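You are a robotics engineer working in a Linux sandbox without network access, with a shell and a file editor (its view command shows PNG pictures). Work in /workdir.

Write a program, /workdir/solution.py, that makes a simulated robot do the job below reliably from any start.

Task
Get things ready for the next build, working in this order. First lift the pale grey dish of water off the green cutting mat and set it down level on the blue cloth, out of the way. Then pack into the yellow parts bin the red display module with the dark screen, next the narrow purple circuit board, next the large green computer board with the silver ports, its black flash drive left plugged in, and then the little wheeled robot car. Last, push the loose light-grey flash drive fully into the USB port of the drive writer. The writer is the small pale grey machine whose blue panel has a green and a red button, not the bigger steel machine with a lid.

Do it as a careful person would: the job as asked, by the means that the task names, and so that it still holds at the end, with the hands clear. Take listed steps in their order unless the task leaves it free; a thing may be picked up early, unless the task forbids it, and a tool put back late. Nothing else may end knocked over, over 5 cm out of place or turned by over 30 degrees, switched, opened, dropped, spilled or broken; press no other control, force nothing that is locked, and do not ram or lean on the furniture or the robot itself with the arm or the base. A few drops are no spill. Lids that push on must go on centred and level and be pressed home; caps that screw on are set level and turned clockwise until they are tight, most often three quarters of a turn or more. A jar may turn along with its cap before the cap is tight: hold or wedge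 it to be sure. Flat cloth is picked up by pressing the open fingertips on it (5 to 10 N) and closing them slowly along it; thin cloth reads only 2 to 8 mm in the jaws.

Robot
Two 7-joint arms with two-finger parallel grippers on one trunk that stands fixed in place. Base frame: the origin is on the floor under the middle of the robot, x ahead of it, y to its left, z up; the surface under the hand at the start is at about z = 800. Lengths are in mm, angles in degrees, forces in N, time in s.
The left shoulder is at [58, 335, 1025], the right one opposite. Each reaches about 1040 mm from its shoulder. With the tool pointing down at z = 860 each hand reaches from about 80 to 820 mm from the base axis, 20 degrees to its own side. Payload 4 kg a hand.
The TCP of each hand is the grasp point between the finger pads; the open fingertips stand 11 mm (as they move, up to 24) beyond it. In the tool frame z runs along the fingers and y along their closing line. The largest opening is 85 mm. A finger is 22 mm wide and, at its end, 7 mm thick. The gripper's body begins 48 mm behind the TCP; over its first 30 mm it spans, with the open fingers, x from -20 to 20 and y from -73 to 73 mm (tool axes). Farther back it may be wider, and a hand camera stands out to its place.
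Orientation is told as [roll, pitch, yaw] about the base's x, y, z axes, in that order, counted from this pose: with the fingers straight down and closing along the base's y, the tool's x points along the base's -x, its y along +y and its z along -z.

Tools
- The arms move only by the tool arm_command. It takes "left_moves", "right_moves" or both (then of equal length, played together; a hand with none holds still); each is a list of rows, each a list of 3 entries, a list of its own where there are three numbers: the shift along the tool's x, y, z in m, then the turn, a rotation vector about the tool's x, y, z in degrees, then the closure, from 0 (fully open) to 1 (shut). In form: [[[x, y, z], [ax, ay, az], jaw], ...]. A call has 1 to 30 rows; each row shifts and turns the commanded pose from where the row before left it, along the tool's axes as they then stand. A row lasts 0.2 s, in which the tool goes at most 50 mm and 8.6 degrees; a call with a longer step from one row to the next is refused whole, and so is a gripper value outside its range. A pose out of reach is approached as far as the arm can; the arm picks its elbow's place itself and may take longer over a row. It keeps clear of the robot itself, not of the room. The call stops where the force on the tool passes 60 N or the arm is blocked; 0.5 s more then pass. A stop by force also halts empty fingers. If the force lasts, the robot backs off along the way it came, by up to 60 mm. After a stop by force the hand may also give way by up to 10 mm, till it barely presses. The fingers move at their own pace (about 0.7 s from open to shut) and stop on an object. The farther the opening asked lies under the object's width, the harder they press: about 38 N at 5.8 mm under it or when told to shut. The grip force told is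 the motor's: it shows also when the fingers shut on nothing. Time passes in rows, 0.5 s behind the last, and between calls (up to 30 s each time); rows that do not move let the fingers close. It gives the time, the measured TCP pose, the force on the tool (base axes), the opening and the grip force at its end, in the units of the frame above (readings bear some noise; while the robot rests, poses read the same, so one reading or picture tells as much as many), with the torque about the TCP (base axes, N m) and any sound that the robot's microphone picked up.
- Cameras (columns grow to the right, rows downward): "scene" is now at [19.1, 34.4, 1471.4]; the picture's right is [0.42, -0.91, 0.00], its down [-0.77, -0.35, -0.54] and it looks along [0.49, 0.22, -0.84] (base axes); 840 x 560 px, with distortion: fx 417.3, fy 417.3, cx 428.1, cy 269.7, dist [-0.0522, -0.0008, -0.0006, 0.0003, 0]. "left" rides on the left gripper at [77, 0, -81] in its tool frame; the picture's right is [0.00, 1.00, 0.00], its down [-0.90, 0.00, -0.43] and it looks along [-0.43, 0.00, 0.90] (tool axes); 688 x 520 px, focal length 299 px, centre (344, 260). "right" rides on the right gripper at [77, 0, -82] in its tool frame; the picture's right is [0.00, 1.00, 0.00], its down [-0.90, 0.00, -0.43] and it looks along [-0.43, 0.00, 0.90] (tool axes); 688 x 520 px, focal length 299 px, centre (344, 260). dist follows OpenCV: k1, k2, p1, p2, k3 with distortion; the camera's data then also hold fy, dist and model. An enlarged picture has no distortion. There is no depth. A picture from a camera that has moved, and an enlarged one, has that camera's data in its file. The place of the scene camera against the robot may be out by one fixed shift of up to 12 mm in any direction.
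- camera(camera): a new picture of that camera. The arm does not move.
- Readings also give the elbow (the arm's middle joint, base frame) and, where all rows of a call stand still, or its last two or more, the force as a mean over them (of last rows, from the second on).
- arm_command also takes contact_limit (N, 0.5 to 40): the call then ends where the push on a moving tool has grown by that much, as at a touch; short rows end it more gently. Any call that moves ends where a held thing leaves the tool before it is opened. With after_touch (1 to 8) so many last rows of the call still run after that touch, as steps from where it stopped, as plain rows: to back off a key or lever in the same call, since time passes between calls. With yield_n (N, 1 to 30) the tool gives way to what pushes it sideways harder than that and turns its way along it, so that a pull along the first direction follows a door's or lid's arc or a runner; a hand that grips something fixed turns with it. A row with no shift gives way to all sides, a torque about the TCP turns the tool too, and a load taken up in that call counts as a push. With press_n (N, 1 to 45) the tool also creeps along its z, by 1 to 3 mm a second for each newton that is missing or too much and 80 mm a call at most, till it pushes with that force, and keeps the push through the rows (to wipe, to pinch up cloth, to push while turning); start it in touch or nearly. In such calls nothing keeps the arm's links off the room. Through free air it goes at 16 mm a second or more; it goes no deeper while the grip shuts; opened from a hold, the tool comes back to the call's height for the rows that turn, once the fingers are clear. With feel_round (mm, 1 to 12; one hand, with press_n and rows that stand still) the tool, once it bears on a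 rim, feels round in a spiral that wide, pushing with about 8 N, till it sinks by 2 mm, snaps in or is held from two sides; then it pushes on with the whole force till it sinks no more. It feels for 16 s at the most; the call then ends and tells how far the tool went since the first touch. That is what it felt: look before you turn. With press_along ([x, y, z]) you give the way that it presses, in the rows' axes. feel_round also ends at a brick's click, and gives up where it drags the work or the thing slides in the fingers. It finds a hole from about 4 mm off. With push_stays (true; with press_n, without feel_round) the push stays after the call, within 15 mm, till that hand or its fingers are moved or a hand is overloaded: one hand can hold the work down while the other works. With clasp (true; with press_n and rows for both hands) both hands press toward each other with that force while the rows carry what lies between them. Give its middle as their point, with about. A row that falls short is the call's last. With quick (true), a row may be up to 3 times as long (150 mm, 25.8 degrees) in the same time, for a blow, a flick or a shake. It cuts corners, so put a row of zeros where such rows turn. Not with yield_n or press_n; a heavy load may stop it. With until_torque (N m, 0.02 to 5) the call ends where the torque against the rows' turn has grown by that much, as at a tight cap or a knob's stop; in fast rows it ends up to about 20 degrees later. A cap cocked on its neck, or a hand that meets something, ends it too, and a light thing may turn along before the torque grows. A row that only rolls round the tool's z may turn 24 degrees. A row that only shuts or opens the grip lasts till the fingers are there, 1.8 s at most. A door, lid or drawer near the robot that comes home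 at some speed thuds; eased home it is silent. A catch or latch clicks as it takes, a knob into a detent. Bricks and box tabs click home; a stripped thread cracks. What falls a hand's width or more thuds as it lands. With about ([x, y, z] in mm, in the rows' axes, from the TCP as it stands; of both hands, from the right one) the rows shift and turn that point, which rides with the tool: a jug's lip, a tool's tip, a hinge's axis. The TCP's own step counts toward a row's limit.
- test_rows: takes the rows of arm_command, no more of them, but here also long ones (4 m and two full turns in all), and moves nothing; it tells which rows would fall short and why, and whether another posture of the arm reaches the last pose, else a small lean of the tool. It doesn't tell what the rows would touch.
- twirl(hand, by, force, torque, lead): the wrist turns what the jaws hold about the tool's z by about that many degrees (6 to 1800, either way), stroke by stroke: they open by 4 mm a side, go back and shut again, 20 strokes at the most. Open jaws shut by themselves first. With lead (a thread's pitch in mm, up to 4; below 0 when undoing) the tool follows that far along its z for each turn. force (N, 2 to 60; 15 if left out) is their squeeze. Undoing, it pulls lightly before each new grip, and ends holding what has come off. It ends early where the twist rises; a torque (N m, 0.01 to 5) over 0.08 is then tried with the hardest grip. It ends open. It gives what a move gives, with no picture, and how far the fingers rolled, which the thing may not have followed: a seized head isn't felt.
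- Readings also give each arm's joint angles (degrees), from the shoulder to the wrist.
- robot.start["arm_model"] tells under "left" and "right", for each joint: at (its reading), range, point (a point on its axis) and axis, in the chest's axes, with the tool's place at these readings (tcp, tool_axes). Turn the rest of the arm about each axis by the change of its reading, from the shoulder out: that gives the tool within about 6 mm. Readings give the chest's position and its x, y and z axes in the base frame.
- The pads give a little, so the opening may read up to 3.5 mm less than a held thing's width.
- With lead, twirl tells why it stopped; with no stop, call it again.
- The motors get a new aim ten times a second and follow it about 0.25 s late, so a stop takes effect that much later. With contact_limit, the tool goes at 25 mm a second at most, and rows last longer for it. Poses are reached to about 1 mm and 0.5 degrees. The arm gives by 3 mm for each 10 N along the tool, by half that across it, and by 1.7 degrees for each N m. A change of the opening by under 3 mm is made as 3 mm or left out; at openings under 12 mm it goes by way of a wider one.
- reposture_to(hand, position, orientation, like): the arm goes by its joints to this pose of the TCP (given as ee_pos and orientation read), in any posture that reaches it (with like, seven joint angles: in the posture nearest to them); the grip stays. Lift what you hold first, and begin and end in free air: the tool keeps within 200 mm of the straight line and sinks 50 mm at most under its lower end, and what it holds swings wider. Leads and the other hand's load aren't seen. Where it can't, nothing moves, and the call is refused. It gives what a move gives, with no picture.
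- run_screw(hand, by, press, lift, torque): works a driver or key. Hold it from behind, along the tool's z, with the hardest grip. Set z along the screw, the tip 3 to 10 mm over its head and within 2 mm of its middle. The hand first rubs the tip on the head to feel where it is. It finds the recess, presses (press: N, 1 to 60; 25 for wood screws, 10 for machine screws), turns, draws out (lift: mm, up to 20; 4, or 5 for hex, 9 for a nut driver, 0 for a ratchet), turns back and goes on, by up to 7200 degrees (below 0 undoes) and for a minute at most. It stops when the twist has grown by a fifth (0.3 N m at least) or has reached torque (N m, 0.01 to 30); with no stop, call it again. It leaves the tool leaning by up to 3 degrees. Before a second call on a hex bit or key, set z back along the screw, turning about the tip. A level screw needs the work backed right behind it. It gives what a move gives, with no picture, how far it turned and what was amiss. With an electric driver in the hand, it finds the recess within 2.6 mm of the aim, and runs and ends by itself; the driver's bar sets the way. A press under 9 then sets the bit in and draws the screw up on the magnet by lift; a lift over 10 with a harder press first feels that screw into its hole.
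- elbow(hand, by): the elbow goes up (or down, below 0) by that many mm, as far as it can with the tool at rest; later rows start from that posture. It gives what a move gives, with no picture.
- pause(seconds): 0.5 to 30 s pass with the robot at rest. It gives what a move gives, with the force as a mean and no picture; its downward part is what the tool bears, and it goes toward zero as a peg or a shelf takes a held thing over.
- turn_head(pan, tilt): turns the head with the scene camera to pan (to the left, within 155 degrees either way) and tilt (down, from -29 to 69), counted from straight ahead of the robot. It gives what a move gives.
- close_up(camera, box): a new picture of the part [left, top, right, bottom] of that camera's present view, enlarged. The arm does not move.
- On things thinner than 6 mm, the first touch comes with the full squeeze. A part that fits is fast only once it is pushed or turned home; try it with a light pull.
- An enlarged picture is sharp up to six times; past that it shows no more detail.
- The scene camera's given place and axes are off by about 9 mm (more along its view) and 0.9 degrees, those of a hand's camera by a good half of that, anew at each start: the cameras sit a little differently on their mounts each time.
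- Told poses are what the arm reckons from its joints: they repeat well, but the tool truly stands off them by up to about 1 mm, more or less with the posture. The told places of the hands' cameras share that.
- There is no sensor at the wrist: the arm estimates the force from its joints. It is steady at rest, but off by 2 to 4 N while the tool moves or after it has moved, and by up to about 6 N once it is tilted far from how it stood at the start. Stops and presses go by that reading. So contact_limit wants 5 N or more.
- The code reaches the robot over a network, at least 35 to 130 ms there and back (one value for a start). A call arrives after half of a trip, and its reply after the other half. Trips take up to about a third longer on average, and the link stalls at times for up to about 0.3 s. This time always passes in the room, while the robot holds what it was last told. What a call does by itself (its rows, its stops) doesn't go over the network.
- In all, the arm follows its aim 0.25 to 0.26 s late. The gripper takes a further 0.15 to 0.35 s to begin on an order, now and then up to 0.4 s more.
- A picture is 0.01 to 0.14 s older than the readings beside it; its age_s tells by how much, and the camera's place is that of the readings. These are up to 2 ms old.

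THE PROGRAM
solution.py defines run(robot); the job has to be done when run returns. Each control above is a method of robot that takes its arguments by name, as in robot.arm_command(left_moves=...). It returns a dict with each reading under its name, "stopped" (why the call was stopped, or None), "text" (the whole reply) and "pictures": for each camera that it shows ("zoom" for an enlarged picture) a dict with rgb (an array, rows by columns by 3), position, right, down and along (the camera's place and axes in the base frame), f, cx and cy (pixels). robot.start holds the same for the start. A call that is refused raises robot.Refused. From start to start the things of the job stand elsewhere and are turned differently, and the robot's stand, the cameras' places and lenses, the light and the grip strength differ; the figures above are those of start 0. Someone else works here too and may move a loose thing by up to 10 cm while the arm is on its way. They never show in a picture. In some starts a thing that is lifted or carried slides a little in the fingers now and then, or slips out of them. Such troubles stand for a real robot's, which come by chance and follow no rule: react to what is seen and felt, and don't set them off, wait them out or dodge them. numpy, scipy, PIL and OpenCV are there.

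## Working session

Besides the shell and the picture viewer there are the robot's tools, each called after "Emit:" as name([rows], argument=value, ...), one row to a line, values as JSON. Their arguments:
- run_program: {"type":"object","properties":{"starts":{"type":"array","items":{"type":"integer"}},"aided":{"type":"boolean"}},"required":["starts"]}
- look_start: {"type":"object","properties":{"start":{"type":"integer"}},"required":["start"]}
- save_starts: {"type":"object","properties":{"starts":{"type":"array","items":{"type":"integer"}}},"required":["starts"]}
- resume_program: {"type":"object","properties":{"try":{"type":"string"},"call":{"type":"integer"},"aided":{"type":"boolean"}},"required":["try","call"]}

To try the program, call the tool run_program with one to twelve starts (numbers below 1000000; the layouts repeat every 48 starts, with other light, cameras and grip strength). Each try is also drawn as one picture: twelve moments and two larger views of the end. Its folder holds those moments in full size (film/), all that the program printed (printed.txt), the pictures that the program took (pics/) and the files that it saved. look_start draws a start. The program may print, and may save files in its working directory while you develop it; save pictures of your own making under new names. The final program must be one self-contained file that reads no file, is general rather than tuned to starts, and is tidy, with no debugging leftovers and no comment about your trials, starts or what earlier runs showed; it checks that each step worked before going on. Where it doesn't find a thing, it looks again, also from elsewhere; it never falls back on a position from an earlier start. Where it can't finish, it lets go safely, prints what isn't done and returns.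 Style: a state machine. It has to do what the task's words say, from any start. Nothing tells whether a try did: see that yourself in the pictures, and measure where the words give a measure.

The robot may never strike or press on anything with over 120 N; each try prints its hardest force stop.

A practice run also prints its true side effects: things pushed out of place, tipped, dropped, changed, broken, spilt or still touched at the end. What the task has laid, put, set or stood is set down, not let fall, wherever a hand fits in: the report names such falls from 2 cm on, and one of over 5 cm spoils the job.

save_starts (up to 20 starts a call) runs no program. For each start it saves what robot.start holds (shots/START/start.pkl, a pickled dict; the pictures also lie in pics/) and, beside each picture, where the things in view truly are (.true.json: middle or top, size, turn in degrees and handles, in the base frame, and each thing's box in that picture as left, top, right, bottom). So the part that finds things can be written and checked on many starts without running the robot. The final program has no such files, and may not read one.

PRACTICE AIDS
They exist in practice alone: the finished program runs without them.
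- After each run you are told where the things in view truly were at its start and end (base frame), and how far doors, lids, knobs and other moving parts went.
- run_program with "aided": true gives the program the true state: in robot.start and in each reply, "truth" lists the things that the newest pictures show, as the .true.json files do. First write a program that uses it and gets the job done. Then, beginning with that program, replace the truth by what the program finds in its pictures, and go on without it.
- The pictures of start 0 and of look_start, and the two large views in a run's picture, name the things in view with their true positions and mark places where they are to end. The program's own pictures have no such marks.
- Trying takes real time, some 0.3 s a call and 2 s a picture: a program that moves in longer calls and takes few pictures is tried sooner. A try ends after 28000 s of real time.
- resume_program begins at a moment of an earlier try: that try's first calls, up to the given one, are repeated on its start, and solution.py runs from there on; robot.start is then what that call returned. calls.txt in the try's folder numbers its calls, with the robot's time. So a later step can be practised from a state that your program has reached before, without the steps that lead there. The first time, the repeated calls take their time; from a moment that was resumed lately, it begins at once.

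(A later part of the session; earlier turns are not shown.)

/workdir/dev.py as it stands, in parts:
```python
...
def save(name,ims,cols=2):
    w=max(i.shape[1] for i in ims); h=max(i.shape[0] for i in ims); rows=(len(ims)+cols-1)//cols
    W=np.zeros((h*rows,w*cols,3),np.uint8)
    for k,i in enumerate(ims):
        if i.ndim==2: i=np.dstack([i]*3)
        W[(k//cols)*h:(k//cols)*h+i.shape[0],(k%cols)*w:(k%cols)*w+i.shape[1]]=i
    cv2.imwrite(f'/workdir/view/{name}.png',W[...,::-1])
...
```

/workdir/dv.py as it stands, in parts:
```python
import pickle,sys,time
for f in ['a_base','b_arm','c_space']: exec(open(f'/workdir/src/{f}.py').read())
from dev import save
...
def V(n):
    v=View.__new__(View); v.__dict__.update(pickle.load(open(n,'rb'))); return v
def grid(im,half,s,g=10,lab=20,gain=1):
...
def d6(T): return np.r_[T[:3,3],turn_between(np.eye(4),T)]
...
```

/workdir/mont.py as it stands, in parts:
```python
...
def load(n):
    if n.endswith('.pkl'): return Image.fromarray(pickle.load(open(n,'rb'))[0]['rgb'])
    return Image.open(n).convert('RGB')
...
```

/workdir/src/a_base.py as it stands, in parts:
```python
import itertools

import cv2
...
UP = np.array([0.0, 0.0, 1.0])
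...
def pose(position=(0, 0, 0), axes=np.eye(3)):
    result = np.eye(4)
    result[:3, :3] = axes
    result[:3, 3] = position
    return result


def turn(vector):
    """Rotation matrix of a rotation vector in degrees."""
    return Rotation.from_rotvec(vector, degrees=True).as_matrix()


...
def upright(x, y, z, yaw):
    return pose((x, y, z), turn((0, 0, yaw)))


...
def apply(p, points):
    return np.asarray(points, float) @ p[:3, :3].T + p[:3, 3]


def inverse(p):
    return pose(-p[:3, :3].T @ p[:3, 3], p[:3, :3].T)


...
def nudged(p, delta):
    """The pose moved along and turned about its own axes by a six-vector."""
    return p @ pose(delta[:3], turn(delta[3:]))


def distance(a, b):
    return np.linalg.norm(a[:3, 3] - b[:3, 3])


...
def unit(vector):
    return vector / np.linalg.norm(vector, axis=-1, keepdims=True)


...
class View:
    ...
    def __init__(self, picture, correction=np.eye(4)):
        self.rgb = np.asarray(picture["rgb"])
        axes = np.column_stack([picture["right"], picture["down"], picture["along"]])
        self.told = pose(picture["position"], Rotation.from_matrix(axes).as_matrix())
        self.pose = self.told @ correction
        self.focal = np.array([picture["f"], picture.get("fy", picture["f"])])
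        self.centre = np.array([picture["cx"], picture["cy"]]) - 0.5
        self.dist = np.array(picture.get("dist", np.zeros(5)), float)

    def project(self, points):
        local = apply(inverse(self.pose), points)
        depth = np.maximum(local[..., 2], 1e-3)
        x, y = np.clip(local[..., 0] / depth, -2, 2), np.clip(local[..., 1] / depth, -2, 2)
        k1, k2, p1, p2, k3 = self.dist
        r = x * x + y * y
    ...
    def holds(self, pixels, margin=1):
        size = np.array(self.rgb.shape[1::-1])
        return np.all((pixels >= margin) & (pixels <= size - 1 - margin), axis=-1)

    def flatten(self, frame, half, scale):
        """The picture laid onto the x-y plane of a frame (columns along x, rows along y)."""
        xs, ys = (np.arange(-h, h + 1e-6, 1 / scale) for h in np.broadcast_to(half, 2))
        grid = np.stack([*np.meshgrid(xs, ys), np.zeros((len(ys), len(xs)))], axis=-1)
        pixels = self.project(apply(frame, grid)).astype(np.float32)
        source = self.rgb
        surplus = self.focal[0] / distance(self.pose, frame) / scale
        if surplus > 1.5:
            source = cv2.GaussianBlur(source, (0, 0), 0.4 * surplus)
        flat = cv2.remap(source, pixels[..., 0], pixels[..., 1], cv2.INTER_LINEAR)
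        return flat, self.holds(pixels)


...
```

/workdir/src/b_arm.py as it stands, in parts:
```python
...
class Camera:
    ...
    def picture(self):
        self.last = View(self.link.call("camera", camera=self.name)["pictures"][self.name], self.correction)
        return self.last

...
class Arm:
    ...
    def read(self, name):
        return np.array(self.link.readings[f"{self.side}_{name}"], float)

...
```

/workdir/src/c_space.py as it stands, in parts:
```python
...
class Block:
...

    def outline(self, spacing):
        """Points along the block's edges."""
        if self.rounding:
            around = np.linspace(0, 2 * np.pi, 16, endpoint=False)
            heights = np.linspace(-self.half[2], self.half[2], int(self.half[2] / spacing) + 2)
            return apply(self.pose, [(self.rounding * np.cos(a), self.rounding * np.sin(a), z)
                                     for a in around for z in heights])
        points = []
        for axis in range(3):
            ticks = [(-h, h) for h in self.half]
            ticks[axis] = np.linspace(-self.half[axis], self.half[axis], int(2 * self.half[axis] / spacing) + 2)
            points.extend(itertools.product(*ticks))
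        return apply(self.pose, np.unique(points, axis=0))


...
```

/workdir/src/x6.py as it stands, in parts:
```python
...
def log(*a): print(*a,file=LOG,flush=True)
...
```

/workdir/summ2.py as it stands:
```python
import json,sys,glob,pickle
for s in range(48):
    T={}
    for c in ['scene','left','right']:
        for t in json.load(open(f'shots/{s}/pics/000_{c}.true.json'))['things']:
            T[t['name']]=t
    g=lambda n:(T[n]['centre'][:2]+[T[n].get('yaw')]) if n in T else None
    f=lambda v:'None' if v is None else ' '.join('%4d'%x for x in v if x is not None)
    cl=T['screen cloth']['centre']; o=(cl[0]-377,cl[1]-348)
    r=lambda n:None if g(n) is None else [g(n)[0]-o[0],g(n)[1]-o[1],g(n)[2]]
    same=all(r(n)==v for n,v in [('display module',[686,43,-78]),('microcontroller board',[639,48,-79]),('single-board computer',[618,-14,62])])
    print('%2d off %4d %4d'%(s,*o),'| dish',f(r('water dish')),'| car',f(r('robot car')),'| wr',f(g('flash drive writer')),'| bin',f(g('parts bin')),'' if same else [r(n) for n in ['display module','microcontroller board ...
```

View /workdir/view/a.png

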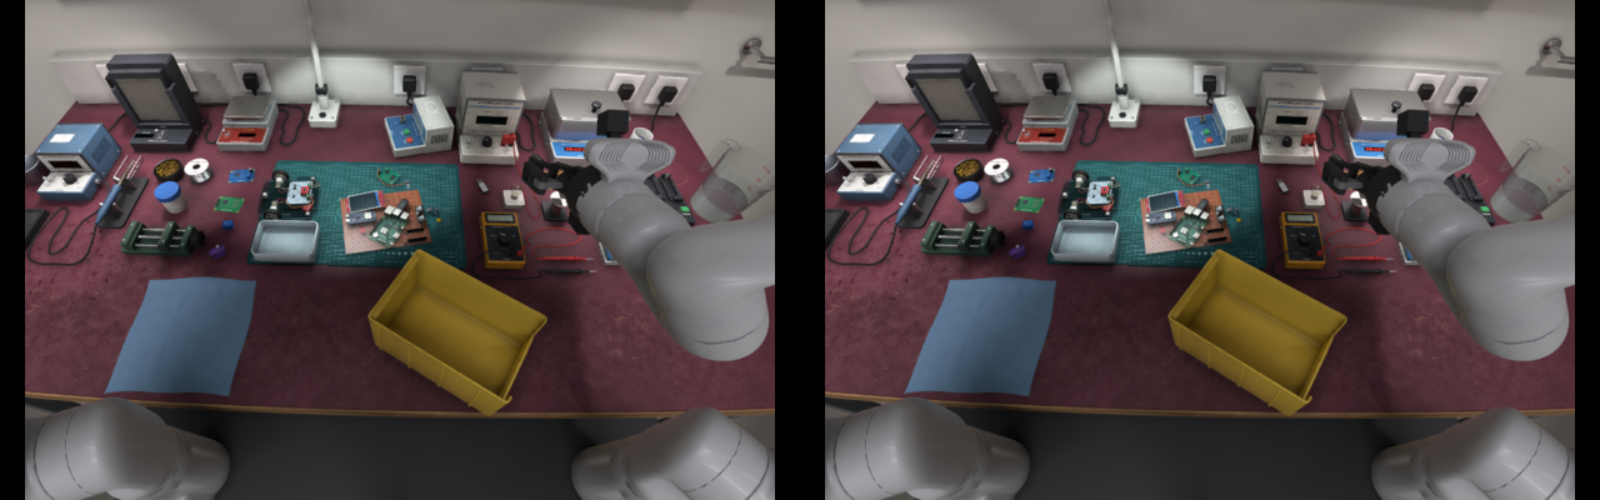

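```bash
cd /workdir && cat > src/d_sight.py <<'E'


# ---------------------------------------------------------------- finding known shapes in pictures

class Face:
    """A level, rounded rectangle of one colour, as the top of a part that stands on the thing."""

    def __init__(self, xs, ys, z, colour, radius=0.0, corners=None, edges=True):
        self.z, self.colour, self.edges = z, colour, edges
        if corners is None:
            arc = np.radians(np.linspace(0, 90, 6 if radius else 1))
            pivots = [(xs[1] - radius, ys[1] - radius), (xs[0] + radius, ys[1] - radius),
                      (xs[0] + radius, ys[0] + radius), (xs[1] - radius, ys[0] + radius)]
            corners = [(x + radius * np.cos(a), y + radius * np.sin(a))
                       for k, (x, y) in enumerate(pivots) for a in arc + k * np.pi / 2]
        self.corners = np.array(corners, float)

    def border(self, spacing):
        """Evenly spaced points round the face, and the border's direction at each."""
        loop = np.vstack([self.corners, self.corners[:1]])
        run = np.r_[0, np.cumsum(np.linalg.norm(np.diff(loop, axis=0), axis=1))]
        count = max(8, int(run[-1] / spacing))
        marks = (np.arange(count) + 0.5) * run[-1] / count
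        behind, points, ahead = (np.column_stack([np.interp(marks + d, run, loop[:, 0]),
                                                  np.interp(marks + d, run, loop[:, 1]), np.full(count, self.z)])
                                 for d in (-0.05, 0, 0.05))
        return points, unit(ahead - behind)


def disc(x, y, radius, z, colour):
    return Face((x - radius, x + radius), (y - radius, y + radius), z, colour, radius)


def sample(image, pixels):
    pixels = np.ascontiguousarray(pixels, np.float32).reshape(len(pixels), -1, 2)
    return cv2.remap(image, pixels[..., 0], pixels[..., 1], cv2.INTER_LINEAR, borderMode=cv2.BORDER_REPLICATE)


def tones(rgb):
    """Colour values on a scale on which an edge counts alike in light and in shade."""
    return 40 * np.log(np.asarray(rgb, np.float32) + 30)


def edge_field(image):
    """Edge directions as doubled-angle vectors, of length near one wherever there is a clear edge."""
    smooth = cv2.GaussianBlur(tones(image), (0, 0), 0.9)
    gx, gy = (cv2.Sobel(smooth, -1, *order, scale=1 / 8) for order in ((1, 0), (0, 1)))
    xx, yy, xy = (gx * gx).sum(axis=2), (gy * gy).sum(axis=2), (gx * gy).sum(axis=2)
    return np.dstack([xx - yy, 2 * xy]) / (xx + yy + 9)[..., None]


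class Shape:
    """How a thing looks from above: faces in its own frame, whose origin is the middle of its underside."""

    def __init__(self, faces, grain, slope=0.0, lines=()):
        self.grain, self.slope = grain, slope
        self.radius = max(np.linalg.norm(face.corners, axis=1).max() for face in faces)
        size = int(4 * self.radius) + 9
        self.owner = np.full((size, size), -1, np.int32)
        for k, face in enumerate(faces):
            cv2.fillPoly(self.owner, [np.round(16 * (2 * face.corners + size // 2)).astype(np.int32)], k, shift=4)
        self.tops = np.array([face.z for face in faces] + [-99.0])
        borders = [face.border(1.5 * grain) for face in faces if face.edges]
        for start, end in np.array(lines, float).reshape(-1, 2, 3):
            points = np.linspace(start, end, int(np.linalg.norm(end - start) / grain / 1.5) + 2)
            borders.append((points, np.tile(unit(end - start), (len(points), 1))))
        self.points, self.tangents = (self.tilted(np.vstack(part)) for part in zip(*borders))
        ticks = np.arange(-self.radius, self.radius, 2.3 * grain)
        grid = np.array(list(itertools.product(ticks, ticks)))
        owners = self.owner_at(grid)
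        inside = np.array([k >= 0 and faces[k].colour is not None for k in owners])
        self.spots = self.tilted(np.column_stack([grid, self.tops[owners]])[inside])
        self.colours = np.array([faces[k].colour for k in owners[inside]], float)
        self.level = np.median(self.points[:, 2])

    def tilted(self, points):
        return points + self.slope * points[:, :1] * UP

    def owner_at(self, points):
        size = len(self.owner)
        cells = np.clip(np.round(2 * points[..., :2] + size // 2).astype(int), 0, size - 1)
        return self.owner[cells[..., 1], cells[..., 0]]

    def exposed(self, points, eye):
        """Which points no higher part of the thing hides from an eye in the thing's frame."""
        way = points[:, None] + unit(eye - points)[:, None] * np.geomspace(2, 120, 14)[:, None]
        return np.all(self.tops[self.owner_at(way)] + self.slope * way[..., 0] < way[..., 2] + 0.3, axis=1)

    def shown(self, points, view, place):
        return self.exposed(points, apply(inverse(place), view.pose[:3, 3])) & view.shows(apply(place, points))

    def likeness(self, view, place):
        """From 0 to 1, how well the colours in the picture suit the thing at this pose."""
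        seen = self.shown(self.spots, view, place)
        if seen.sum() < 0.1 * len(seen):
            return 0.0
        found = sample(view.rgb, view.project(apply(place, self.spots[seen])))[:, 0]
        off = np.log(found + 12.0) - np.log(self.colours[seen] + 12)
        light = off.mean(axis=1)
        tint = np.linalg.norm(off - light[:, None], axis=1)
        return np.exp(-(tint / 0.3) ** 2 - ((light - np.clip(np.median(light), -0.7, 0.5)) / 0.7) ** 2).mean()

    def guesses(self, view, frame, half, turns=180, count=40):
        """Poses in the plane of a frame at which the picture's edges run like the thing's, with a rating."""
        margin = self.radius + 20 * self.grain
        half = self.grain * np.ceil((np.broadcast_to(half, 2) + margin) / self.grain)
        flat, inside = view.flatten(frame @ pose((0, 0, self.level)), half, 1 / self.grain)
        field = edge_field(flat) * cv2.erode(inside.astype(np.uint8), np.ones((5, 5), np.uint8))[..., None]
        middle = int(margin / self.grain) - 1
        step = np.degrees(1.8 * self.grain / self.radius)
        best, best_yaw = -1.0, 0.0
        for yaw in np.linspace(-turns, turns, int(2 * turns / step) + 2):
            eye = apply(inverse(frame @ upright(0, 0, 0, yaw)), view.pose[:3, 3])
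            seen = self.exposed(self.points, eye)
            points, spin = self.points[seen], turn((0, 0, yaw))
            points = points + (self.level - points[:, 2:]) * (eye - points) / (eye[2] - points[:, 2:])
            cells = np.clip(np.round(points @ spin.T / self.grain).astype(int) + middle, 0, 2 * middle)
            along = self.tangents[seen] @ spin.T
            stencil = np.zeros((2 * middle + 1, 2 * middle + 1, 2), np.float32)
            np.add.at(stencil, (cells[:, 1], cells[:, 0]),
                      np.column_stack([along[:, 1] ** 2 - along[:, 0] ** 2, -2 * along[:, 0] * along[:, 1]]))
            score = cv2.matchTemplate(field, stencil / len(points), cv2.TM_CCORR)
            best, best_yaw = np.maximum(score, best), np.where(score > best, yaw, best_yaw)
        rows, columns = np.nonzero(best == cv2.dilate(best, np.ones((5, 5), np.uint8)))
        found = []
        for k in np.argsort(-best[rows, columns])[:count]:
            x, y = (np.array([columns[k], rows[k]]) + middle) * self.grain - half
            for flip in (0, 180) if turns == 180 else (0,):
                place = frame @ upright(x, y, 0, best_yaw[rows[k], columns[k]] + flip)
                found.append((best[rows[k], columns[k]] * self.likeness(view, place), place))
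        return [place for _, place in sorted(found, key=lambda pair: -pair[0])]

    def edges_near(self, view, place, reach):
        """For the thing's visible border points: the nearest clear edge across each, in pixels."""
        seen = self.shown(self.points, view, place)
        points = apply(place, self.points[seen])
        pixels = view.project(points)
        along = unit(view.project(points + 0.1 * self.tangents[seen] @ place[:3, :3].T) - pixels)
        across = along[:, ::-1] * [1, -1]
        scale = view.focal[0] / distance(view.pose, place)
        reach = max(1.5, reach * scale)
        offsets = np.linspace(-reach, reach, 25)
        width = max(0.7, 0.12 * self.grain * scale, reach / 8)
        profiles = [sum(sample(view.tones, (pixels + side * along)[:, None] + (offsets + d)[:, None] * across[:, None])
                        for side in np.array([-0.5, 0, 0.5]) * self.grain * scale) / 3 for d in (width, -width)]
        strength = np.linalg.norm(profiles[0] - profiles[1], axis=2)
        peaks = (strength[:, 1:-1] >= strength[:, :-2]) & (strength[:, 1:-1] > strength[:, 2:])
        pick = 1 + np.argmax(peaks * strength[:, 1:-1] * np.exp(-(offsets[1:-1] / reach) ** 2), axis=1)
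        before, top, after = (strength[np.arange(len(pick)), pick + d] for d in (-1, 0, 1))
        offset = offsets[pick] + (reach / 24) * np.clip((after - before) / (2 * top - before - after + 1e-6), -1, 1)
        weight = peaks.any(axis=1) * top ** 2 / (top ** 2 + 25)
        return self.points[seen], pixels + offset[:, None] * across, across / scale, weight, offset / scale

    def fit(self, views, place, play=(99, 99, 3, 0.3, 0.3, 99), reaches=(2.5, 1.5, 1.0, 0.7)):
        """The pose nearby that suits the edges best; `play` is how far each of its six parts may give."""
        start, delta = place, np.zeros(6)
        for reach in self.grain * np.array(reaches):
            found = [(view, *self.edges_near(view, place, reach)) for view in views
                     if self.shown(self.points, view, place).sum() > 8]
            for _ in range(3):
                normal, pull = np.diag(1 / np.square(play)), -delta / np.square(play)
                for view, points, pixels, across, weight, _ in found:
                    misses = np.array([((view.project(apply(nudged(start, delta + d), points)) - pixels) * across).sum(1)
                                       for d in np.vstack([np.zeros(6), 0.01 * np.eye(6)])])
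                    slopes = (misses[1:] - misses[0]) / 0.01
                    trust = weight / (1 + (misses[0] / (0.35 * reach)) ** 2) / self.grain ** 2
                    normal, pull = normal + (slopes * trust) @ slopes.T, pull - (slopes * trust) @ misses[0]
                delta = delta + np.linalg.solve(normal, pull)
            place = nudged(start, delta)
        return place

    def rating(self, view, place):
        """From 0 to 1, how well edges and colours together bear the pose out."""
        if self.shown(self.points, view, place).sum() < 0.2 * len(self.points):
            return 0.0
        *_, weight, offset = self.edges_near(view, place, 1.5 * self.grain)
        blur = np.hypot(0.5 * self.grain, 0.7 * distance(view.pose, place) / view.focal[0])
        return (weight * np.exp(-(offset / blur) ** 2)).mean() * np.sqrt(self.likeness(view, place))

    def find(self, view, frame, half, turns=180, **fitting):
        """The best pose within `half` of the frame's origin, and its rating."""
        places = [self.fit([view], place, **fitting) for place in self.guesses(view, frame, half, turns)[:4]]
        return max(((place, self.rating(view, place)) for place in places), key=lambda pair: pair[1])
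E
python - <<'E'
s=open('/workdir/src/a_base.py').read()
s=s.replace('''        self.dist = np.array(picture.get("dist", np.zeros(5)), float)
''','''        self.dist = np.array(picture.get("dist", np.zeros(5)), float)
        self.screens = []

    @functools.cached_property
    def tones(self):
        return tones(cv2.GaussianBlur(self.rgb, (0, 0), 0.6))
''')
s=s.replace('''    def flatten(self''','''    def shows(self, points):
        """Which points are in the picture and not behind one of the blocks listed as screens."""
        seen = self.holds(self.project(points), 3)
        for block in self.screens:
            seen &= ~block.crossed(self.pose[:3, 3], points)
        return seen

    def flatten(self''')
s=s.replace("import itertools\n","import functools\nimport itertools\n")
open('/workdir/src/a_base.py','w').write(s)
s=open('/workdir/src/c_space.py').read()
s=s.replace('''    def outline(self, spacing):
        """Points along''','''    def crossed(self, origin, points):
        """Which of the straight lines from the origin to the points pass through the block."""
        start = apply(inverse(self.pose), origin)
        way = apply(inverse(self.pose), points) - start
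        half = self.half + [self.rounding + 1, self.rounding + 1, 1]
        bounds = np.sort([(side * half - start) / np.where(way == 0, 1e-9, way) for side in (-1, 1)], axis=0)
        return np.maximum(bounds[0].max(axis=1), 0) < np.minimum(bounds[1].min(axis=1), 1)

    def outline(self, spacing):
        """Points along''')
open('/workdir/src/c_space.py','w').write(s)
E
cat > src/e_shapes.py <<'E'


# ---------------------------------------------------------------- the things of the job

SILVER, WHITE, BLACK, GOLD = (175, 175, 170), (190, 195, 195), (45, 47, 52), (150, 135, 70)
RED, PURPLE, GREEN, BLUE, YELLOW = (160, 50, 68), (58, 58, 85), (35, 95, 70), (50, 90, 140), (135, 105, 25)

DISH = Shape([Face((-42.7, 42.7), (-62.3, 62.3), 32, (165, 180, 190), 13),
              Face((-40.2, 40.2), (-59.8, 59.8), 31.9, (120, 137, 145), 10.5)], grain=1.5)

DISPLAY = Shape([Face((-43, 43), (-25, 25), 6.1, RED, 1),
                 Face((-36.4, 33.2), (-25, 25), 8.5, WHITE),
                 Face((-35, 26.2), (-22.8, 22.8), 8.5, (60, 78, 90)),
                 Face((26.2, 29.8), (-22.8, 22.8), 8.5, (60, 95, 190)),
                 *(disc(x, y, 1.9, 6.1, None) for x in (-40.3, 35.8) for y in (-22, 22))], grain=1.0, slope=0.105)

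PURPLE_BOARD = Shape([Face(None, None, 10, PURPLE, corners=[(-31.7, -14.1), (26.8, -14.1), (32.9, -8.5),
                                                            (32.9, 8.5), (26.8, 14.1), (-31.7, 14.1)]),
                      Face((8.3, 23.3), (-8, 8), 12.5, SILVER, 2),
                      Face((-33, -25.3), (-9.7, -1.1), 13, SILVER),
                      Face((-31.9, -25.5), (1.3, 9.4), 14, SILVER),
                      Face((29, 31.5), (-3, 5.6), 11, (80, 120, 165)),
                      Face((-10.6, 0.8), (-6.7, 4.7), 10, None)], grain=0.8)

GREEN_BOARD = Shape([Face((-46, 41), (-28.4, 28.4), 2, GREEN, 3),
                     Face((-23, -8.5), (-3.3, 11.5), 6, (140, 140, 135)),
                     Face((-4, 6), (-5.3, 13), 3, (70, 75, 80)),
                     Face((-20.5, -6.5), (-30.3, -20.8), 6, SILVER),
                     Face((-39, -31.3), (-30, -22.6), 5, SILVER),
                     Face((-39, 12.3), (22.7, 27.7), 6, BLACK, edges=False),
                     disc(-34, 15, 6, 5, SILVER),
                     *(disc(x, y, 3, 2, GOLD) for x in (-42.6, 17.2) for y in (-24.8, 24.8)),
                     Face((26.5, 44), (-24.8, -10.8), 18, SILVER),
                     Face((26.5, 44), (-6, 8), 18, SILVER),
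                     Face((22, 43.5), (10.5, 26.5), 15.5, SILVER),
                     Face((44, 78), (-7.5, 9.5), 18, (65, 68, 72), 5)], grain=1.0)

CAR = Shape([Face((-2, 51), (-28, 40), 17.5, (165, 180, 195), 2),
             Face((30, 49), (-8, 14), 27, (160, 50, 50)),
             *(Face((44, 52), ys, 27, (60, 130, 90)) for ys in ((-18, -8), (16, 26))),
             *(Face((-34, -22), ys, 21, SILVER) for ys in ((-50, -21), (21, 50))),
             *(Face((-46.5, -8.5), ys, 20, BLACK) for ys in ((-64, -53), (53, 64))),
             *(disc(47, y, 3.5, 12, SILVER) for y in (-53, 53))], grain=1.3)

DRIVE = Shape([Face((-23, 11), (-8.5, 8.5), 4.5, (32, 28, 28), 5, edges=False),
               Face((-16.3, 10.8), (-7.3, 7.3), 6, (128, 120, 118), 2.2),
               Face((11, 23), (-6, 6), 5.8, (110, 105, 92)),
               disc(-19.4, 0, 2.4, 5, None)], grain=0.7)

WRITER = Shape([Face((-65, 65), (-74, 74), 29.9, WHITE, 6),
                Face((-61.5, 61.5), (-69.5, 3.5), 30, BLUE, 4),
                Face((-0.5, 16.3), (-36.5, -22.5), 35, (65, 155, 90), 3),
                Face((32.3, 49), (-36.5, -22.5), 35, (170, 65, 52), 3),
                Face((-46.8, -26.5), (-35.7, -23.4), 42, (135, 138, 132), 2.5),
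                Face((-42.9, -30.3), (-32.1, -27), 42, (25, 28, 30)),
                Face((-63, 63), (8, 74), 78, WHITE)], grain=2.0)

BIN = Shape([Face((-72.7, 72.7), (-115.2, 115.2), 4, YELLOW, edges=False)], grain=2.5,
            lines=[[(s * 75, -114, 125), (s * 75, 114, 125)] for s in (-1, 1)]
            + [[(-71, 117.5, 125), (71, 117.5, 125)], [(-62, -117.5, 65), (62, -117.5, 65)]]
            + [[(s * 63, -117.5, 125), (s * 71, -117.5, 125)] for s in (-1, 1)])
E
python - <<'E'
s=open('/workdir/dv.py').read()
s=s.replace("['a_base','b_arm','c_space']","['a_base','b_arm','c_space','d_sight','e_shapes']")
s=s.replace("v.__dict__.update(pickle.load(open(n,'rb'))); return v","v.screens=[]; v.__dict__.update(pickle.load(open(n,'rb'))); return v")
s+='''
import json
def overlay(v,sh,pl,crop=True,size=520):
    seen=sh.shown(sh.points,v,pl); px=v.project(apply(pl,sh.points)); im=v.rgb
    lo=np.maximum(px.min(0)-15,0).astype(int) if crop else np.zeros(2,int); hi=np.minimum(px.max(0)+15,im.shape[1::-1]).astype(int) if crop else np.array(im.shape[1::-1])
    if (hi-lo).min()<5: return np.zeros((50,50,3),np.uint8)
    k=size/(hi-lo).max(); im=cv2.resize(im[lo[1]:hi[1],lo[0]:hi[0]],None,fx=k,fy=k,interpolation=cv2.INTER_CUBIC)
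    im=(255*(im/255.)**.75).astype(np.uint8)
    for p in ((px[seen]-lo+.5)*k-.5): cv2.circle(im,(int(p[0]*8),int(p[1]*8)),9,(255,0,255),-1,cv2.LINE_AA,3)
    return im
SH=dict(dish=(DISH,'water dish',803,0),disp=(DISPLAY,'display module',807,0),mcu=(PURPLE_BOARD,'microcontroller board',807,0),sbc=(GREEN_BOARD,'single-board computer',807,-90),
 car=(CAR,'robot car',803,0),drive=(DRIVE,None,800,0),writer=(WRITER,'flash drive writer',800,0),bin=(BIN,'parts bin',800,0))
def truths(d):
    s=int(d.rstrip('/').split('start')[-1])%48; T={}
    for c in ['scene','left','right']:
        for t in json.load(open(f'/workdir/shots/{s}/pics/000_{c}.true.json'))['things']: T[t['name']]=t
    off=np.array(T['screen cloth']['centre'])-[377,348,801]; out={}
    for k,(sh,n,z,dy) in SH.items():
        if n is None: out[k]=upright(750+off[0],-229+off[1],z,20)
        elif n in T: out[k]=upright(*T[n]['centre'][:2],z,T[n]['yaw']+dy)
    return out
'''
open('/workdir/dv.py','w').write(s)
E
cat > /tmp/a.py <<'E'
exec(open('/workdir/dv.py').read())
for s in (0,1,3,34,47):
  d=f'runs/010_start{s}/'; T=truths(d)
  for k in SH:
    sh=SH[k][0]; vs=[V(n) for n in sorted(glob.glob(d+k+'_?.pkl'))]
    if not vs: continue
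    t=time.time(); pl,r=sh.find(vs[0],upright(*T[k][:2,3],803,0),40); t=time.time()-t
    p2=sh.fit(vs,pl,play=(99,99,9,2,2,99))
    print(s,'%-6s'%k,len(vs),'%.1fs r%.2f l%.2f'%(t,r,sh.likeness(vs[0],pl)),np.round(d6(inverse(T[k])@pl),1),np.round(d6(inverse(T[k])@p2),1),np.round([sh.rating(v,p2) for v in vs],2))
E
python /tmp/a.py
```

```text
0 dish   4 0.7s r0.76 l0.83 [  -1.    -0.7    0.2    0.    -0.  -179.9] [  -1.3   -0.7    0.3   -0.2    0.2 -179.8] [0.73 0.61 0.66 0.47]
0 disp   4 1.0s r0.63 l0.70 [-0.3 -1.7 -1.4 -0.   0.   0.7] [-0.3 -1.4 -0.  -0.8 -0.1  0.4] [0.54 0.49 0.55 0.54]
0 mcu    4 0.8s r0.58 l0.75 [-0.4 -0.3 -5.  -0.  -0.   0.2] [-0.2 -0.5 -4.2 -1.6  0.3  0.2] [0.58 0.18 0.11 0.23]
0 sbc    4 1.9s r0.44 l0.51 [-0.1 -0.3 -3.8 -0.   0.   0.1] [-0.2 -0.3 -2.7  0.4  0.6  0.3] [0.41 0.18 0.19 0.21]
0 car    4 1.2s r0.41 l0.77 [ 0.2 -2.2  0.4 -0.  -0.   0.3] [-0.2 -2.   2.3  0.1  1.5  0.3] [0.39 0.36 0.28 0.21]
0 drive  3 0.7s r0.79 l0.86 [-0.7  1.2 -0.1 -0.   0.   0.1] [-0.7  1.1 -0.5  0.1 -0.2  0.2] [0.75 0.45 0.49]
0 writer 1 0.8s r0.58 l0.69 [ 0.7 -2.  -0.3  0.1  0.   0.3] [ 0.5 -1.5 -0.3  0.8  0.5  0.4] [0.59]
0 bin    4 0.7s r0.49 l0.30 [ 0.  -0.9 -2.2  0.   0.   0.1] [-0.4 -1.4 -1.3  0.   0.1  0.1] [0.41 0.48 0.54 0.51]
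1 dish   4 0.7s r0.51 l0.85 [  -1.4    0.7    2.9    0.     0.1 -179.7] [  -1.    -0.3    0.9    0.4   -1.3 -179.9] [0.74 0.55 0.59 0.38]
1 disp   4 1.0s r0.64 l0.71 [-0.6 -1.5 -0.8 -0.   0.1  0.6] [-0.6 -1.2 -0.2 -0.3  0.4  0.4] [0.58 0.6  0.56 0.52]
1 mcu    4 0.9s r0.59 l0.76 [-0.2  1.1 -1.9 -0.  -0.   0.3] [-0.5  1.7 -0.7  1.4  0.5  0.4] [0.47 0.47 0.57 0.24]
1 sbc    4 1.9s r0.45 l0.56 [ 1.4  0.5 -2.5 -0.1  0.   0.3] [ 1.5  0.6 -1.1 -0.3 -0.3  0.2] [0.45 0.29 0.24 0.31]
1 car    4 1.1s r0.43 l0.78 [-0.1 -2.   0.4 -0.   0.   0.1] [-0.3 -1.8  2.3  0.1  0.3 -0.1] [0.41 0.38 0.31 0.23]
1 drive  3 0.7s r0.80 l0.82 [0.4 0.2 1.2 0.  0.  0.1] [ 0.6  0.4 -0.8  0.6 -0.6 -0. ] [0.68 0.52 0.7 ]
1 writer 1 0.8s r0.44 l0.66 [-2.7 -0.9  0.9  0.1  0.   0.3] [-1.9  0.9  2.4  3.9 -0.6  0.3] [0.48]
1 bin    4 0.8s r0.44 l0.22 [-0.8  0.4  0.1  0.  -0.   0.6] [-1.5  0.4 -0.5 -0.   0.3  0.6] [0.42 0.39 0.4  0.46]
3 dish   4 0.7s r0.75 l0.83 [   0.5    1.1    0.7    0.    -0.  -179.8] [   0.1    1.1    0.1   -0.6    0.4 -179.8] [0.64 0.57 0.46 0.47]
3 disp   4 1.0s r0.61 l0.69 [-1.8  0.4 -1.2  0.   0.   0.7] [-1.6  0.3 -0.8 -0.7  0.2  0.6] [0.6  0.55 0.49 0.58]
3 mcu    4 0.8s r0.58 l0.70 [-0.5 -0.9 -2.4 -0.  -0.   0.1] [-0.5 -0.6 -0.7  1.1 -0.2  0.1] [0.54 0.44 0.43 0.48]
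3 sbc    4 1.8s r0.45 l0.50 [ 0.2 -0.2 -1.8 -0.   0.  -0. ] [-0.1  0.2 -0.3  2.1  0.3  0.1] [0.4  0.3  0.28 0.24]
3 car    4 1.1s r0.41 l0.78 [-1.4  0.3  0.3 -0.  -0.  -0. ] [-1.4  0.3  2.7 -0.7 -0.2  0.1] [0.38 0.35 0.36 0.41]
3 drive  4 0.6s r0.83 l0.87 [-0.4  0.4  1.1 -0.   0.  -0.1] [-0.6  0.4 -0.4 -0.  -0.4 -0.1] [0.72 0.67 0.56 0.76]
3 writer 2 0.8s r0.44 l0.55 [-0.8 -1.4  0.2 -0.1  0.   0.5] [-0.7 -2.1 -0.5 -1.2  0.1  0.3] [0.47 0.54]
3 bin    3 0.7s r0.57 l0.38 [-0.7 -1.2 -0.5 -0.  -0.  -0.5] [-0.3 -1.1 -0.8 -0.  -0.3 -0.5] [0.56 0.51 0.5 ]
34 dish   4 0.7s r0.41 l0.80 [ -3.2   0.1   2.3  -0.   -0.  178.5] [ -1.5   0.2   1.4  -1.    0.2 179.9] [0.56 0.31 0.57 0.25]
34 disp   4 0.9s r0.62 l0.71 [-0.   1.4  0.9  0.   0.1  0.7] [ 0.3  1.7  0.2 -0.6  0.2  0.3] [0.46 0.41 0.51 0.5 ]
34 mcu    4 0.7s r0.58 l0.74 [-0.8  0.3 -1.6 -0.  -0.   0.4] [-0.8  0.5 -1.4  0.5  0.2  0.5] [0.56 0.61 0.53 0.61]
34 sbc    4 1.6s r0.45 l0.52 [ 1.   0.2 -0.7 -0.   0.   0.4] [ 1.   0.2 -0.7  0.5 -0.1  0.4] [0.45 0.4  0.25 0.22]
34 car    4 1.0s r0.41 l0.77 [-0.6  1.1  2.3  0.   0.   0.4] [-0.6  1.2  3.1  0.1 -0.7 -0.2] [0.41 0.39 0.3  0.4 ]
34 drive  3 0.6s r0.81 l0.84 [-0.1  0.6  2.1  0.   0.   0.3] [ 0.1  0.7 -0.9 -0.5 -0.1  0.1] [0.69 0.33 0.59]
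34 writer 1 0.7s r0.35 l0.74 [ 0.5 -3.9  2.9  0.   0.1 -1.1] [-0.7 -3.1  3.3 -0.1  2.1 -0.3] [0.43]
34 bin    3 0.7s r0.39 l0.24 [ 0.4 -0.5  1.4 -0.1 -0.   0.3] [ 0.6 -0.8 -0.2 -0.5 -0.  -0. ] [0.33 0.34 0.42]
47 dish   4 0.7s r0.75 l0.90 [ 2.4  1.3 -0.   0.   0.  -0.5] [ 1.6  1.2  0.3  0.   0.5 -0.5] [0.52 0.65 0.65 0.53]
47 disp   4 0.8s r0.65 l0.71 [-0.1 -3.1 -1.5  0.   0.1  0.4] [ 0.  -2.5 -0.2 -0.4 -0.2  0.2] [0.46 0.36 0.53 0.53]
47 mcu    4 0.8s r0.61 l0.76 [-0.4  1.6 -2.1 -0.  -0.   0.1] [-0.1  1.7 -0.4  0.2  0.   0.2] [0.58 0.62 0.53 0.65]
47 sbc    4 1.8s r0.47 l0.52 [ 1.9  0.9 -1.5 -0.   0.  -0. ] [ 1.6  1.  -0.2  1.6  0.7  0.2] [0.44 0.33 0.38 0.33]
47 car    4 1.1s r0.41 l0.77 [ 0.6 -3.3 -0.6 -0.   0.  -0.4] [ 0.1 -2.6  1.   0.2  1.9 -0.3] [0.36 0.31 0.3  0.21]
47 drive  3 0.6s r0.82 l0.85 [ 1.1 -0.2  1.1 -0.   0.  -0.1] [ 1.  -0.2 -0.3  0.2 -0.6 -0.2] [0.75 0.66 0.76]
47 writer 1 0.7s r0.55 l0.68 [ 0.8 -3.4 -1.1  0.1  0.   0.2] [ 0.7 -2.7 -1.4  1.   0.2  0.1] [0.58]
47 bin    4 0.7s r0.48 l0.30 [-1.3 -0.4 -0.3 -0.   0.  -0.2] [-1.3 -0.7 -0.5 -0.3  0.1 -0.1] [0.46 0.59 0.41 0.52]
```

```bash
cd /workdir && cat > /tmp/a.py <<'E'
exec(open('/workdir/dv.py').read())
for s in (0,1,3,34,47):
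  d=f'runs/010_start{s}/'; T=truths(d)
  for k in ['disp','mcu','drive']:
    sh=SH[k][0]; vs=[V(n) for n in sorted(glob.glob(d+k+'_?.pkl'))]
    out=''
    for v in vs:
        pl,r=sh.find(v,T[k],6,turns=4,play=(99,99,.01,.01,.01,99)); 
        out+=' | %5.1f %5.1f'%tuple(pl[:2,3]-T[k][:2,3])
    print(s,'%-6s'%k,out, np.round(d6(inverse(vs[0].told)@vs[0].pose),2))
  print(open(d+'log.txt').read().replace('\n',' '))
E
python /tmp/a.py
```

```text
0 disp    |  -1.7  -0.2 |  -0.9   0.2 |  -1.3  -0.3 |  -1.3   0.1 [-3.26 -0.2   5.66  0.13  0.03 -0.23]
0 mcu     |  -0.0   0.7 |   0.9   1.0 |  -1.9  -0.2 |  -0.1   0.3 [-1.11 -1.86 -4.91 -0.5   0.22 -0.06]
0 drive   |  -1.1   0.9 |   0.1   0.8 |  -2.5   0.2 [-1.11 -1.86 -4.91 -0.5   0.22 -0.06]
left 0.35189650955022667 car 4 dish 4 disp 4 writer 1 right 0.3718627555839182 mcu 4 sbc 4 drive 3 bin 4 
1 disp    |  -1.6   0.2 |  -1.3  -0.3 |  -1.5   0.5 |  -1.1   0.4 [ 2.87 -2.09  7.05 -0.3  -0.24  0.  ]
1 mcu     |   1.1   0.5 |   1.7   0.5 |   0.5   0.8 |   1.4   1.2 [-9.04 -2.27 -1.98 -0.01  0.32  0.56]
1 drive   |   0.4   0.3 |   0.8   0.0 |  -0.1   0.6 [-9.04 -2.27 -1.98 -0.01  0.32  0.56]
left 0.329889948588883 car 4 dish 4 disp 4 writer 1 right 0.35629867017734523 mcu 4 sbc 4 drive 3 bin 4 
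3 disp    |   0.1   1.6 |  -0.3   0.9 |   0.1   0.9 |  -0.3   2.0 [ 2.39  3.2   5.01 -0.63 -0.1  -0.77]
3 mcu     |  -0.8   0.3 |  -0.9   0.5 |  -0.6  -0.4 |  -1.3   0.8 [-2.93 -2.09 -5.14 -0.57  0.09  0.08]
3 drive   |  -0.5   0.2 |  -0.8  -0.1 |  -1.2   0.4 |  -0.9   0.0 [-2.93 -2.09 -5.14 -0.57  0.09  0.08]
left 0.38401111802367366 car 4 dish 4 disp 4 writer 2 right 0.364504601709432 mcu 4 sbc 4 drive 4 
34 disp    |   1.4   0.5 |   1.0  -0.0 |   2.1   0.2 |   2.0  -0.1 [ 6.21  1.05 -0.2  -0.05 -0.41  0.48]
34 mcu     |   0.2   0.7 |   0.5  -0.3 |  -1.3   1.0 |  -0.5  -0.8 [-0.56 -1.66 -3.78 -0.17  0.48 -0.56]
34 drive   |  -0.2   0.6 |   0.0  -1.2 |  -0.5   1.0 [-0.56 -1.66 -3.78 -0.17  0.48 -0.56]
left 0.35620452912080985 car 4 dish 4 disp 4 writer 1 right 0.4147780386154284 mcu 4 sbc 4 drive 3 
47 disp    |  -2.9  -0.7 |  -2.0   0.1 |  -2.2  -0.9 |  -2.4  -0.8 [ 1.43 -1.19  3.52  0.09  0.04  0.16]
47 mcu     |   1.6   0.6 |   1.3   0.0 |   1.5   0.5 |   1.2  -0.2 [ 1.85 -2.16 -5.64 -0.2  -0.61 -0.1 ]
47 drive   |   1.1   0.2 |   0.9  -0.1 |   0.7   0.1 [ 1.85 -2.16 -5.64 -0.2  -0.61 -0.1 ]
left 0.35460805369791826 car 4 dish 4 disp 4 writer 1 right 0.3506632294562628 mcu 4 sbc 4 drive 3 bin 4 
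```

```bash
cd /workdir && cat > refine.py <<'E'
exec(open('/workdir/dv.py').read().replace("exec(open(f'/workdir/src/{f}.py').read())","exec(open(f'/workdir/src/{f}.py').read().replace('self.grain, self.slope = grain, slope','self.grain, self.slope, self.faces = grain, slope, faces'))"))
def faces_fit(k,dirs,rounds=3):
    sh=SH[k][0]; data=[]
    for d in dirs:
        T=truths(d)
        for n in sorted(glob.glob(d+k+'_?.pkl')):
            v=V(n); data.append([v,sh.find(v,T[k],8,turns=4,play=(99,99,1,.05,.05,99))[0]])
    for r in range(rounds):
        faces=sh.faces; new=[]
        ids=np.concatenate([np.full(len(f.border(1.5*sh.grain)[0]),i) for i,f in enumerate(faces) if f.edges])
        obs=[]
        for v,pl in data:
            seen=sh.shown(sh.points,v,pl); pts,px,ac,w,_=sh.edges_near(v,pl,sh.grain*[2,1.3,1][min(r,2)]); obs.append((v,pl,ids[seen],pts,px,ac,w))
        for i,f in enumerate(faces):
            if not f.edges: new.append(f); continue
            lo,hi=f.corners.min(0),f.corners.max(0)
            def move(p,q): 
                t=(p[:,:2]-lo)/(hi-lo); return p+np.c_[q[[0,2]]*(1-t)+q[[1,3]]*t,np.full(len(p),q[4])][:,:p.shape[1]]
            def res(q): return np.concatenate([((v.project(apply(pl,move(pts[I==i],q)))-px[I==i])*ac[I==i]).sum(1)*w[I==i] for v,pl,I,pts,px,ac,w in obs]+[q*.3])
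            q=least_squares(res,np.zeros(5),loss='cauchy',f_scale=.25*sh.grain).x
            new.append(Face(None,None,f.z+q[4],f.colour,corners=move(f.corners,q)))
        sh=Shape(new,sh.grain,sh.slope)
        for e in data: e[1]=sh.fit([e[0]],e[1],play=(99,99,.3,.05,.05,99))
    cols={}
    for v,pl in data:
        seen=sh.shown(sh.spots,v,pl); c=sample(v.rgb,v.project(apply(pl,sh.spots[seen])))[:,0]
        for o,cc in zip(sh.owner_at(sh.spots[seen]),c): cols.setdefault(o,[]).append(cc)
    print(k,'rating',np.round(np.percentile([sh.rating(v,pl) for v,pl in data],[0,50,100]),2))
    for i,f in enumerate(sh.faces): print('  ',np.round(np.c_[f.corners.min(0),f.corners.max(0)].ravel(),1),round(f.z,1),np.median(cols[i],axis=0) if i in cols else '')
    return [overlay(data[j][0],sh,data[j][1]) for j in (1,len(data)-1)]
if __name__=='__main__':
    ims=[]
    for k in sys.argv[1:]: ims+=faces_fit(k,[f'runs/010_start{s}/' for s in (0,1,3,34,47)])
    save('a',ims,4)
E
python refine.py disp mcu sbc car drive writer
```

```text
disp rating [0.6  0.7  0.72]
   [-43.2  42.8 -25.   25.1] 5.6 [180.   83.5  94. ]
   [-36.3  32.8 -25.   25. ] 8.7 [207. 217. 215.]
   [-34.8  26.3 -22.5  22.5] 8.8 [33. 46. 53.]
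   [ 26.1  30.1 -22.5  22.6] 8.5 [ 62.  110.5 205. ]
   [-43.2 -39.1 -23.5 -19.7] 5.6 
   [-41.8 -37.7  20.6  24.4] 5.7 
   [ 34.1  37.2 -24.2 -21.2] 5.9 
   [35.  38.  19.9 23. ] 6.0 
mcu rating [0.6  0.7  0.77]
   [-31.4  32.9 -14.1  14.3] 9.9 [ 77.  83. 103.]
   [ 8.  22.8 -8.   8. ] 12.2 [174. 181. 171.]
   [-32.7 -25.   -9.6  -1.2] 13.1 [141.  141.  135.5]
   [-31.3 -25.1   1.5   9.4] 14.6 [211. 213. 203.]
   [28.8 31.3 -3.2  5.4] 11.2 [ 85.  102.5 112. ]
   [-10.8   0.8  -6.8   4.6] 10.1 
sbc rating [0.47 0.54 0.57]
   [-46.2  40.6 -28.4  28.5] 2.1 [55. 86. 75.]
   [-22.6  -8.2  -2.9  11.4] 6.6 [148.5 155.  149. ]
   [-4.1  6.1 -5.1 12.9] 3.0 [71. 84. 86.]
   [-20.2  -6.2 -29.9 -20. ] 7.1 [106. 110. 102.]
   [-38.6 -30.6 -29.9 -22.1] 5.1 [85.5 87.  83. ]
   [-39.   12.3  22.7  27.7] 6 [55. 59. 56.]
   [-39.7 -27.6   8.8  21.1] 5.1 [160.  164.  162.5]
   [-45.5 -39.3 -28.  -22.1] 2.0 [86.5 92.  61. ]
   [-45.9 -39.7  22.   27.8] 0.9 [127. 135.  83.]
   [ 14.6  19.2 -28.5 -23.5] 2.3 [ 97.  114.5  78. ]
   [14.3 19.7 22.3 26. ] 2.6 [92. 93. 65.]
   [ 26.8  44.5 -24.6 -10.6] 15.6 [123.5 122.  119. ]
   [25.6 43.4 -6.1  7.9] 18.0 [163.5 164.5 161.5]
   [22.  43.5 10.6 26.6] 16.1 [201. 204. 201.]
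   [43.6 77.3 -7.6  9.7] 16.8 [69. 76. 79.]
car rating [0.48 0.55 0.58]
   [ -2.1  51.5 -28.   40. ] 17.4 [191. 213. 225.]
   [28.9 48.8 -8.1 14.2] 27.5 [197.  89.  96.]
   [ 43.4  52.5 -17.6  -8. ] 27.1 [115.  140.5 108. ]
   [42.  52.7 15.7 25.2] 27.0 [106.5 143.5 115.5]
   [-33.6 -21.6 -49.5 -20.4] 20.0 [221. 226. 217.]
   [-33.6 -21.4  21.1  51.4] 20.2 [230. 235. 230.]
   [-46.5  -8.8 -64.3 -52.9] 21.5 [48.5 52.  52. ]
   [-46.5  -8.4  51.2  62.7] 20.9 [48. 52. 50.]
   [ 43.9  53.  -57.7 -49.1] 12.9 [150.  156.  157.5]
   [43.9 52.9 50.4 59.3] 13.2 [196.  207.  208.5]
drive rating [0.75 0.85 0.91]
   [-23.   11.   -8.5   8.5] 4.5 [34. 31. 31.]
   [-16.3  10.9  -7.3   7.4] 5.9 [138. 135. 133.]
   [10.9 23.  -5.9  6. ] 5.9 [118. 111. 101.]
   [-21.4 -17.4  -2.    2. ] 6.2 
writer rating [0.49 0.69 0.75]
   [-65.9  65.5 -74.1  73.9] 26.6 [120. 121. 122.]
   [-61.   61.2 -69.5   2.9] 31.3 [ 59.  91. 127.]
   [ -0.2  16.2 -36.2 -22.7] 34.9 [ 67. 149.  97.]
   [ 31.3  48.4 -36.4 -22.7] 35.7 [176.  78.  63.]
   [-45.8 -25.7 -36.4 -24.2] 44.2 [101. 103. 102.]
   [-41.7 -29.8 -32.6 -28.1] 44.1 [23.  25.5 24.5]
   [-63.8  64.    9.   73.8] 78.4 [199. 205. 198.]
```

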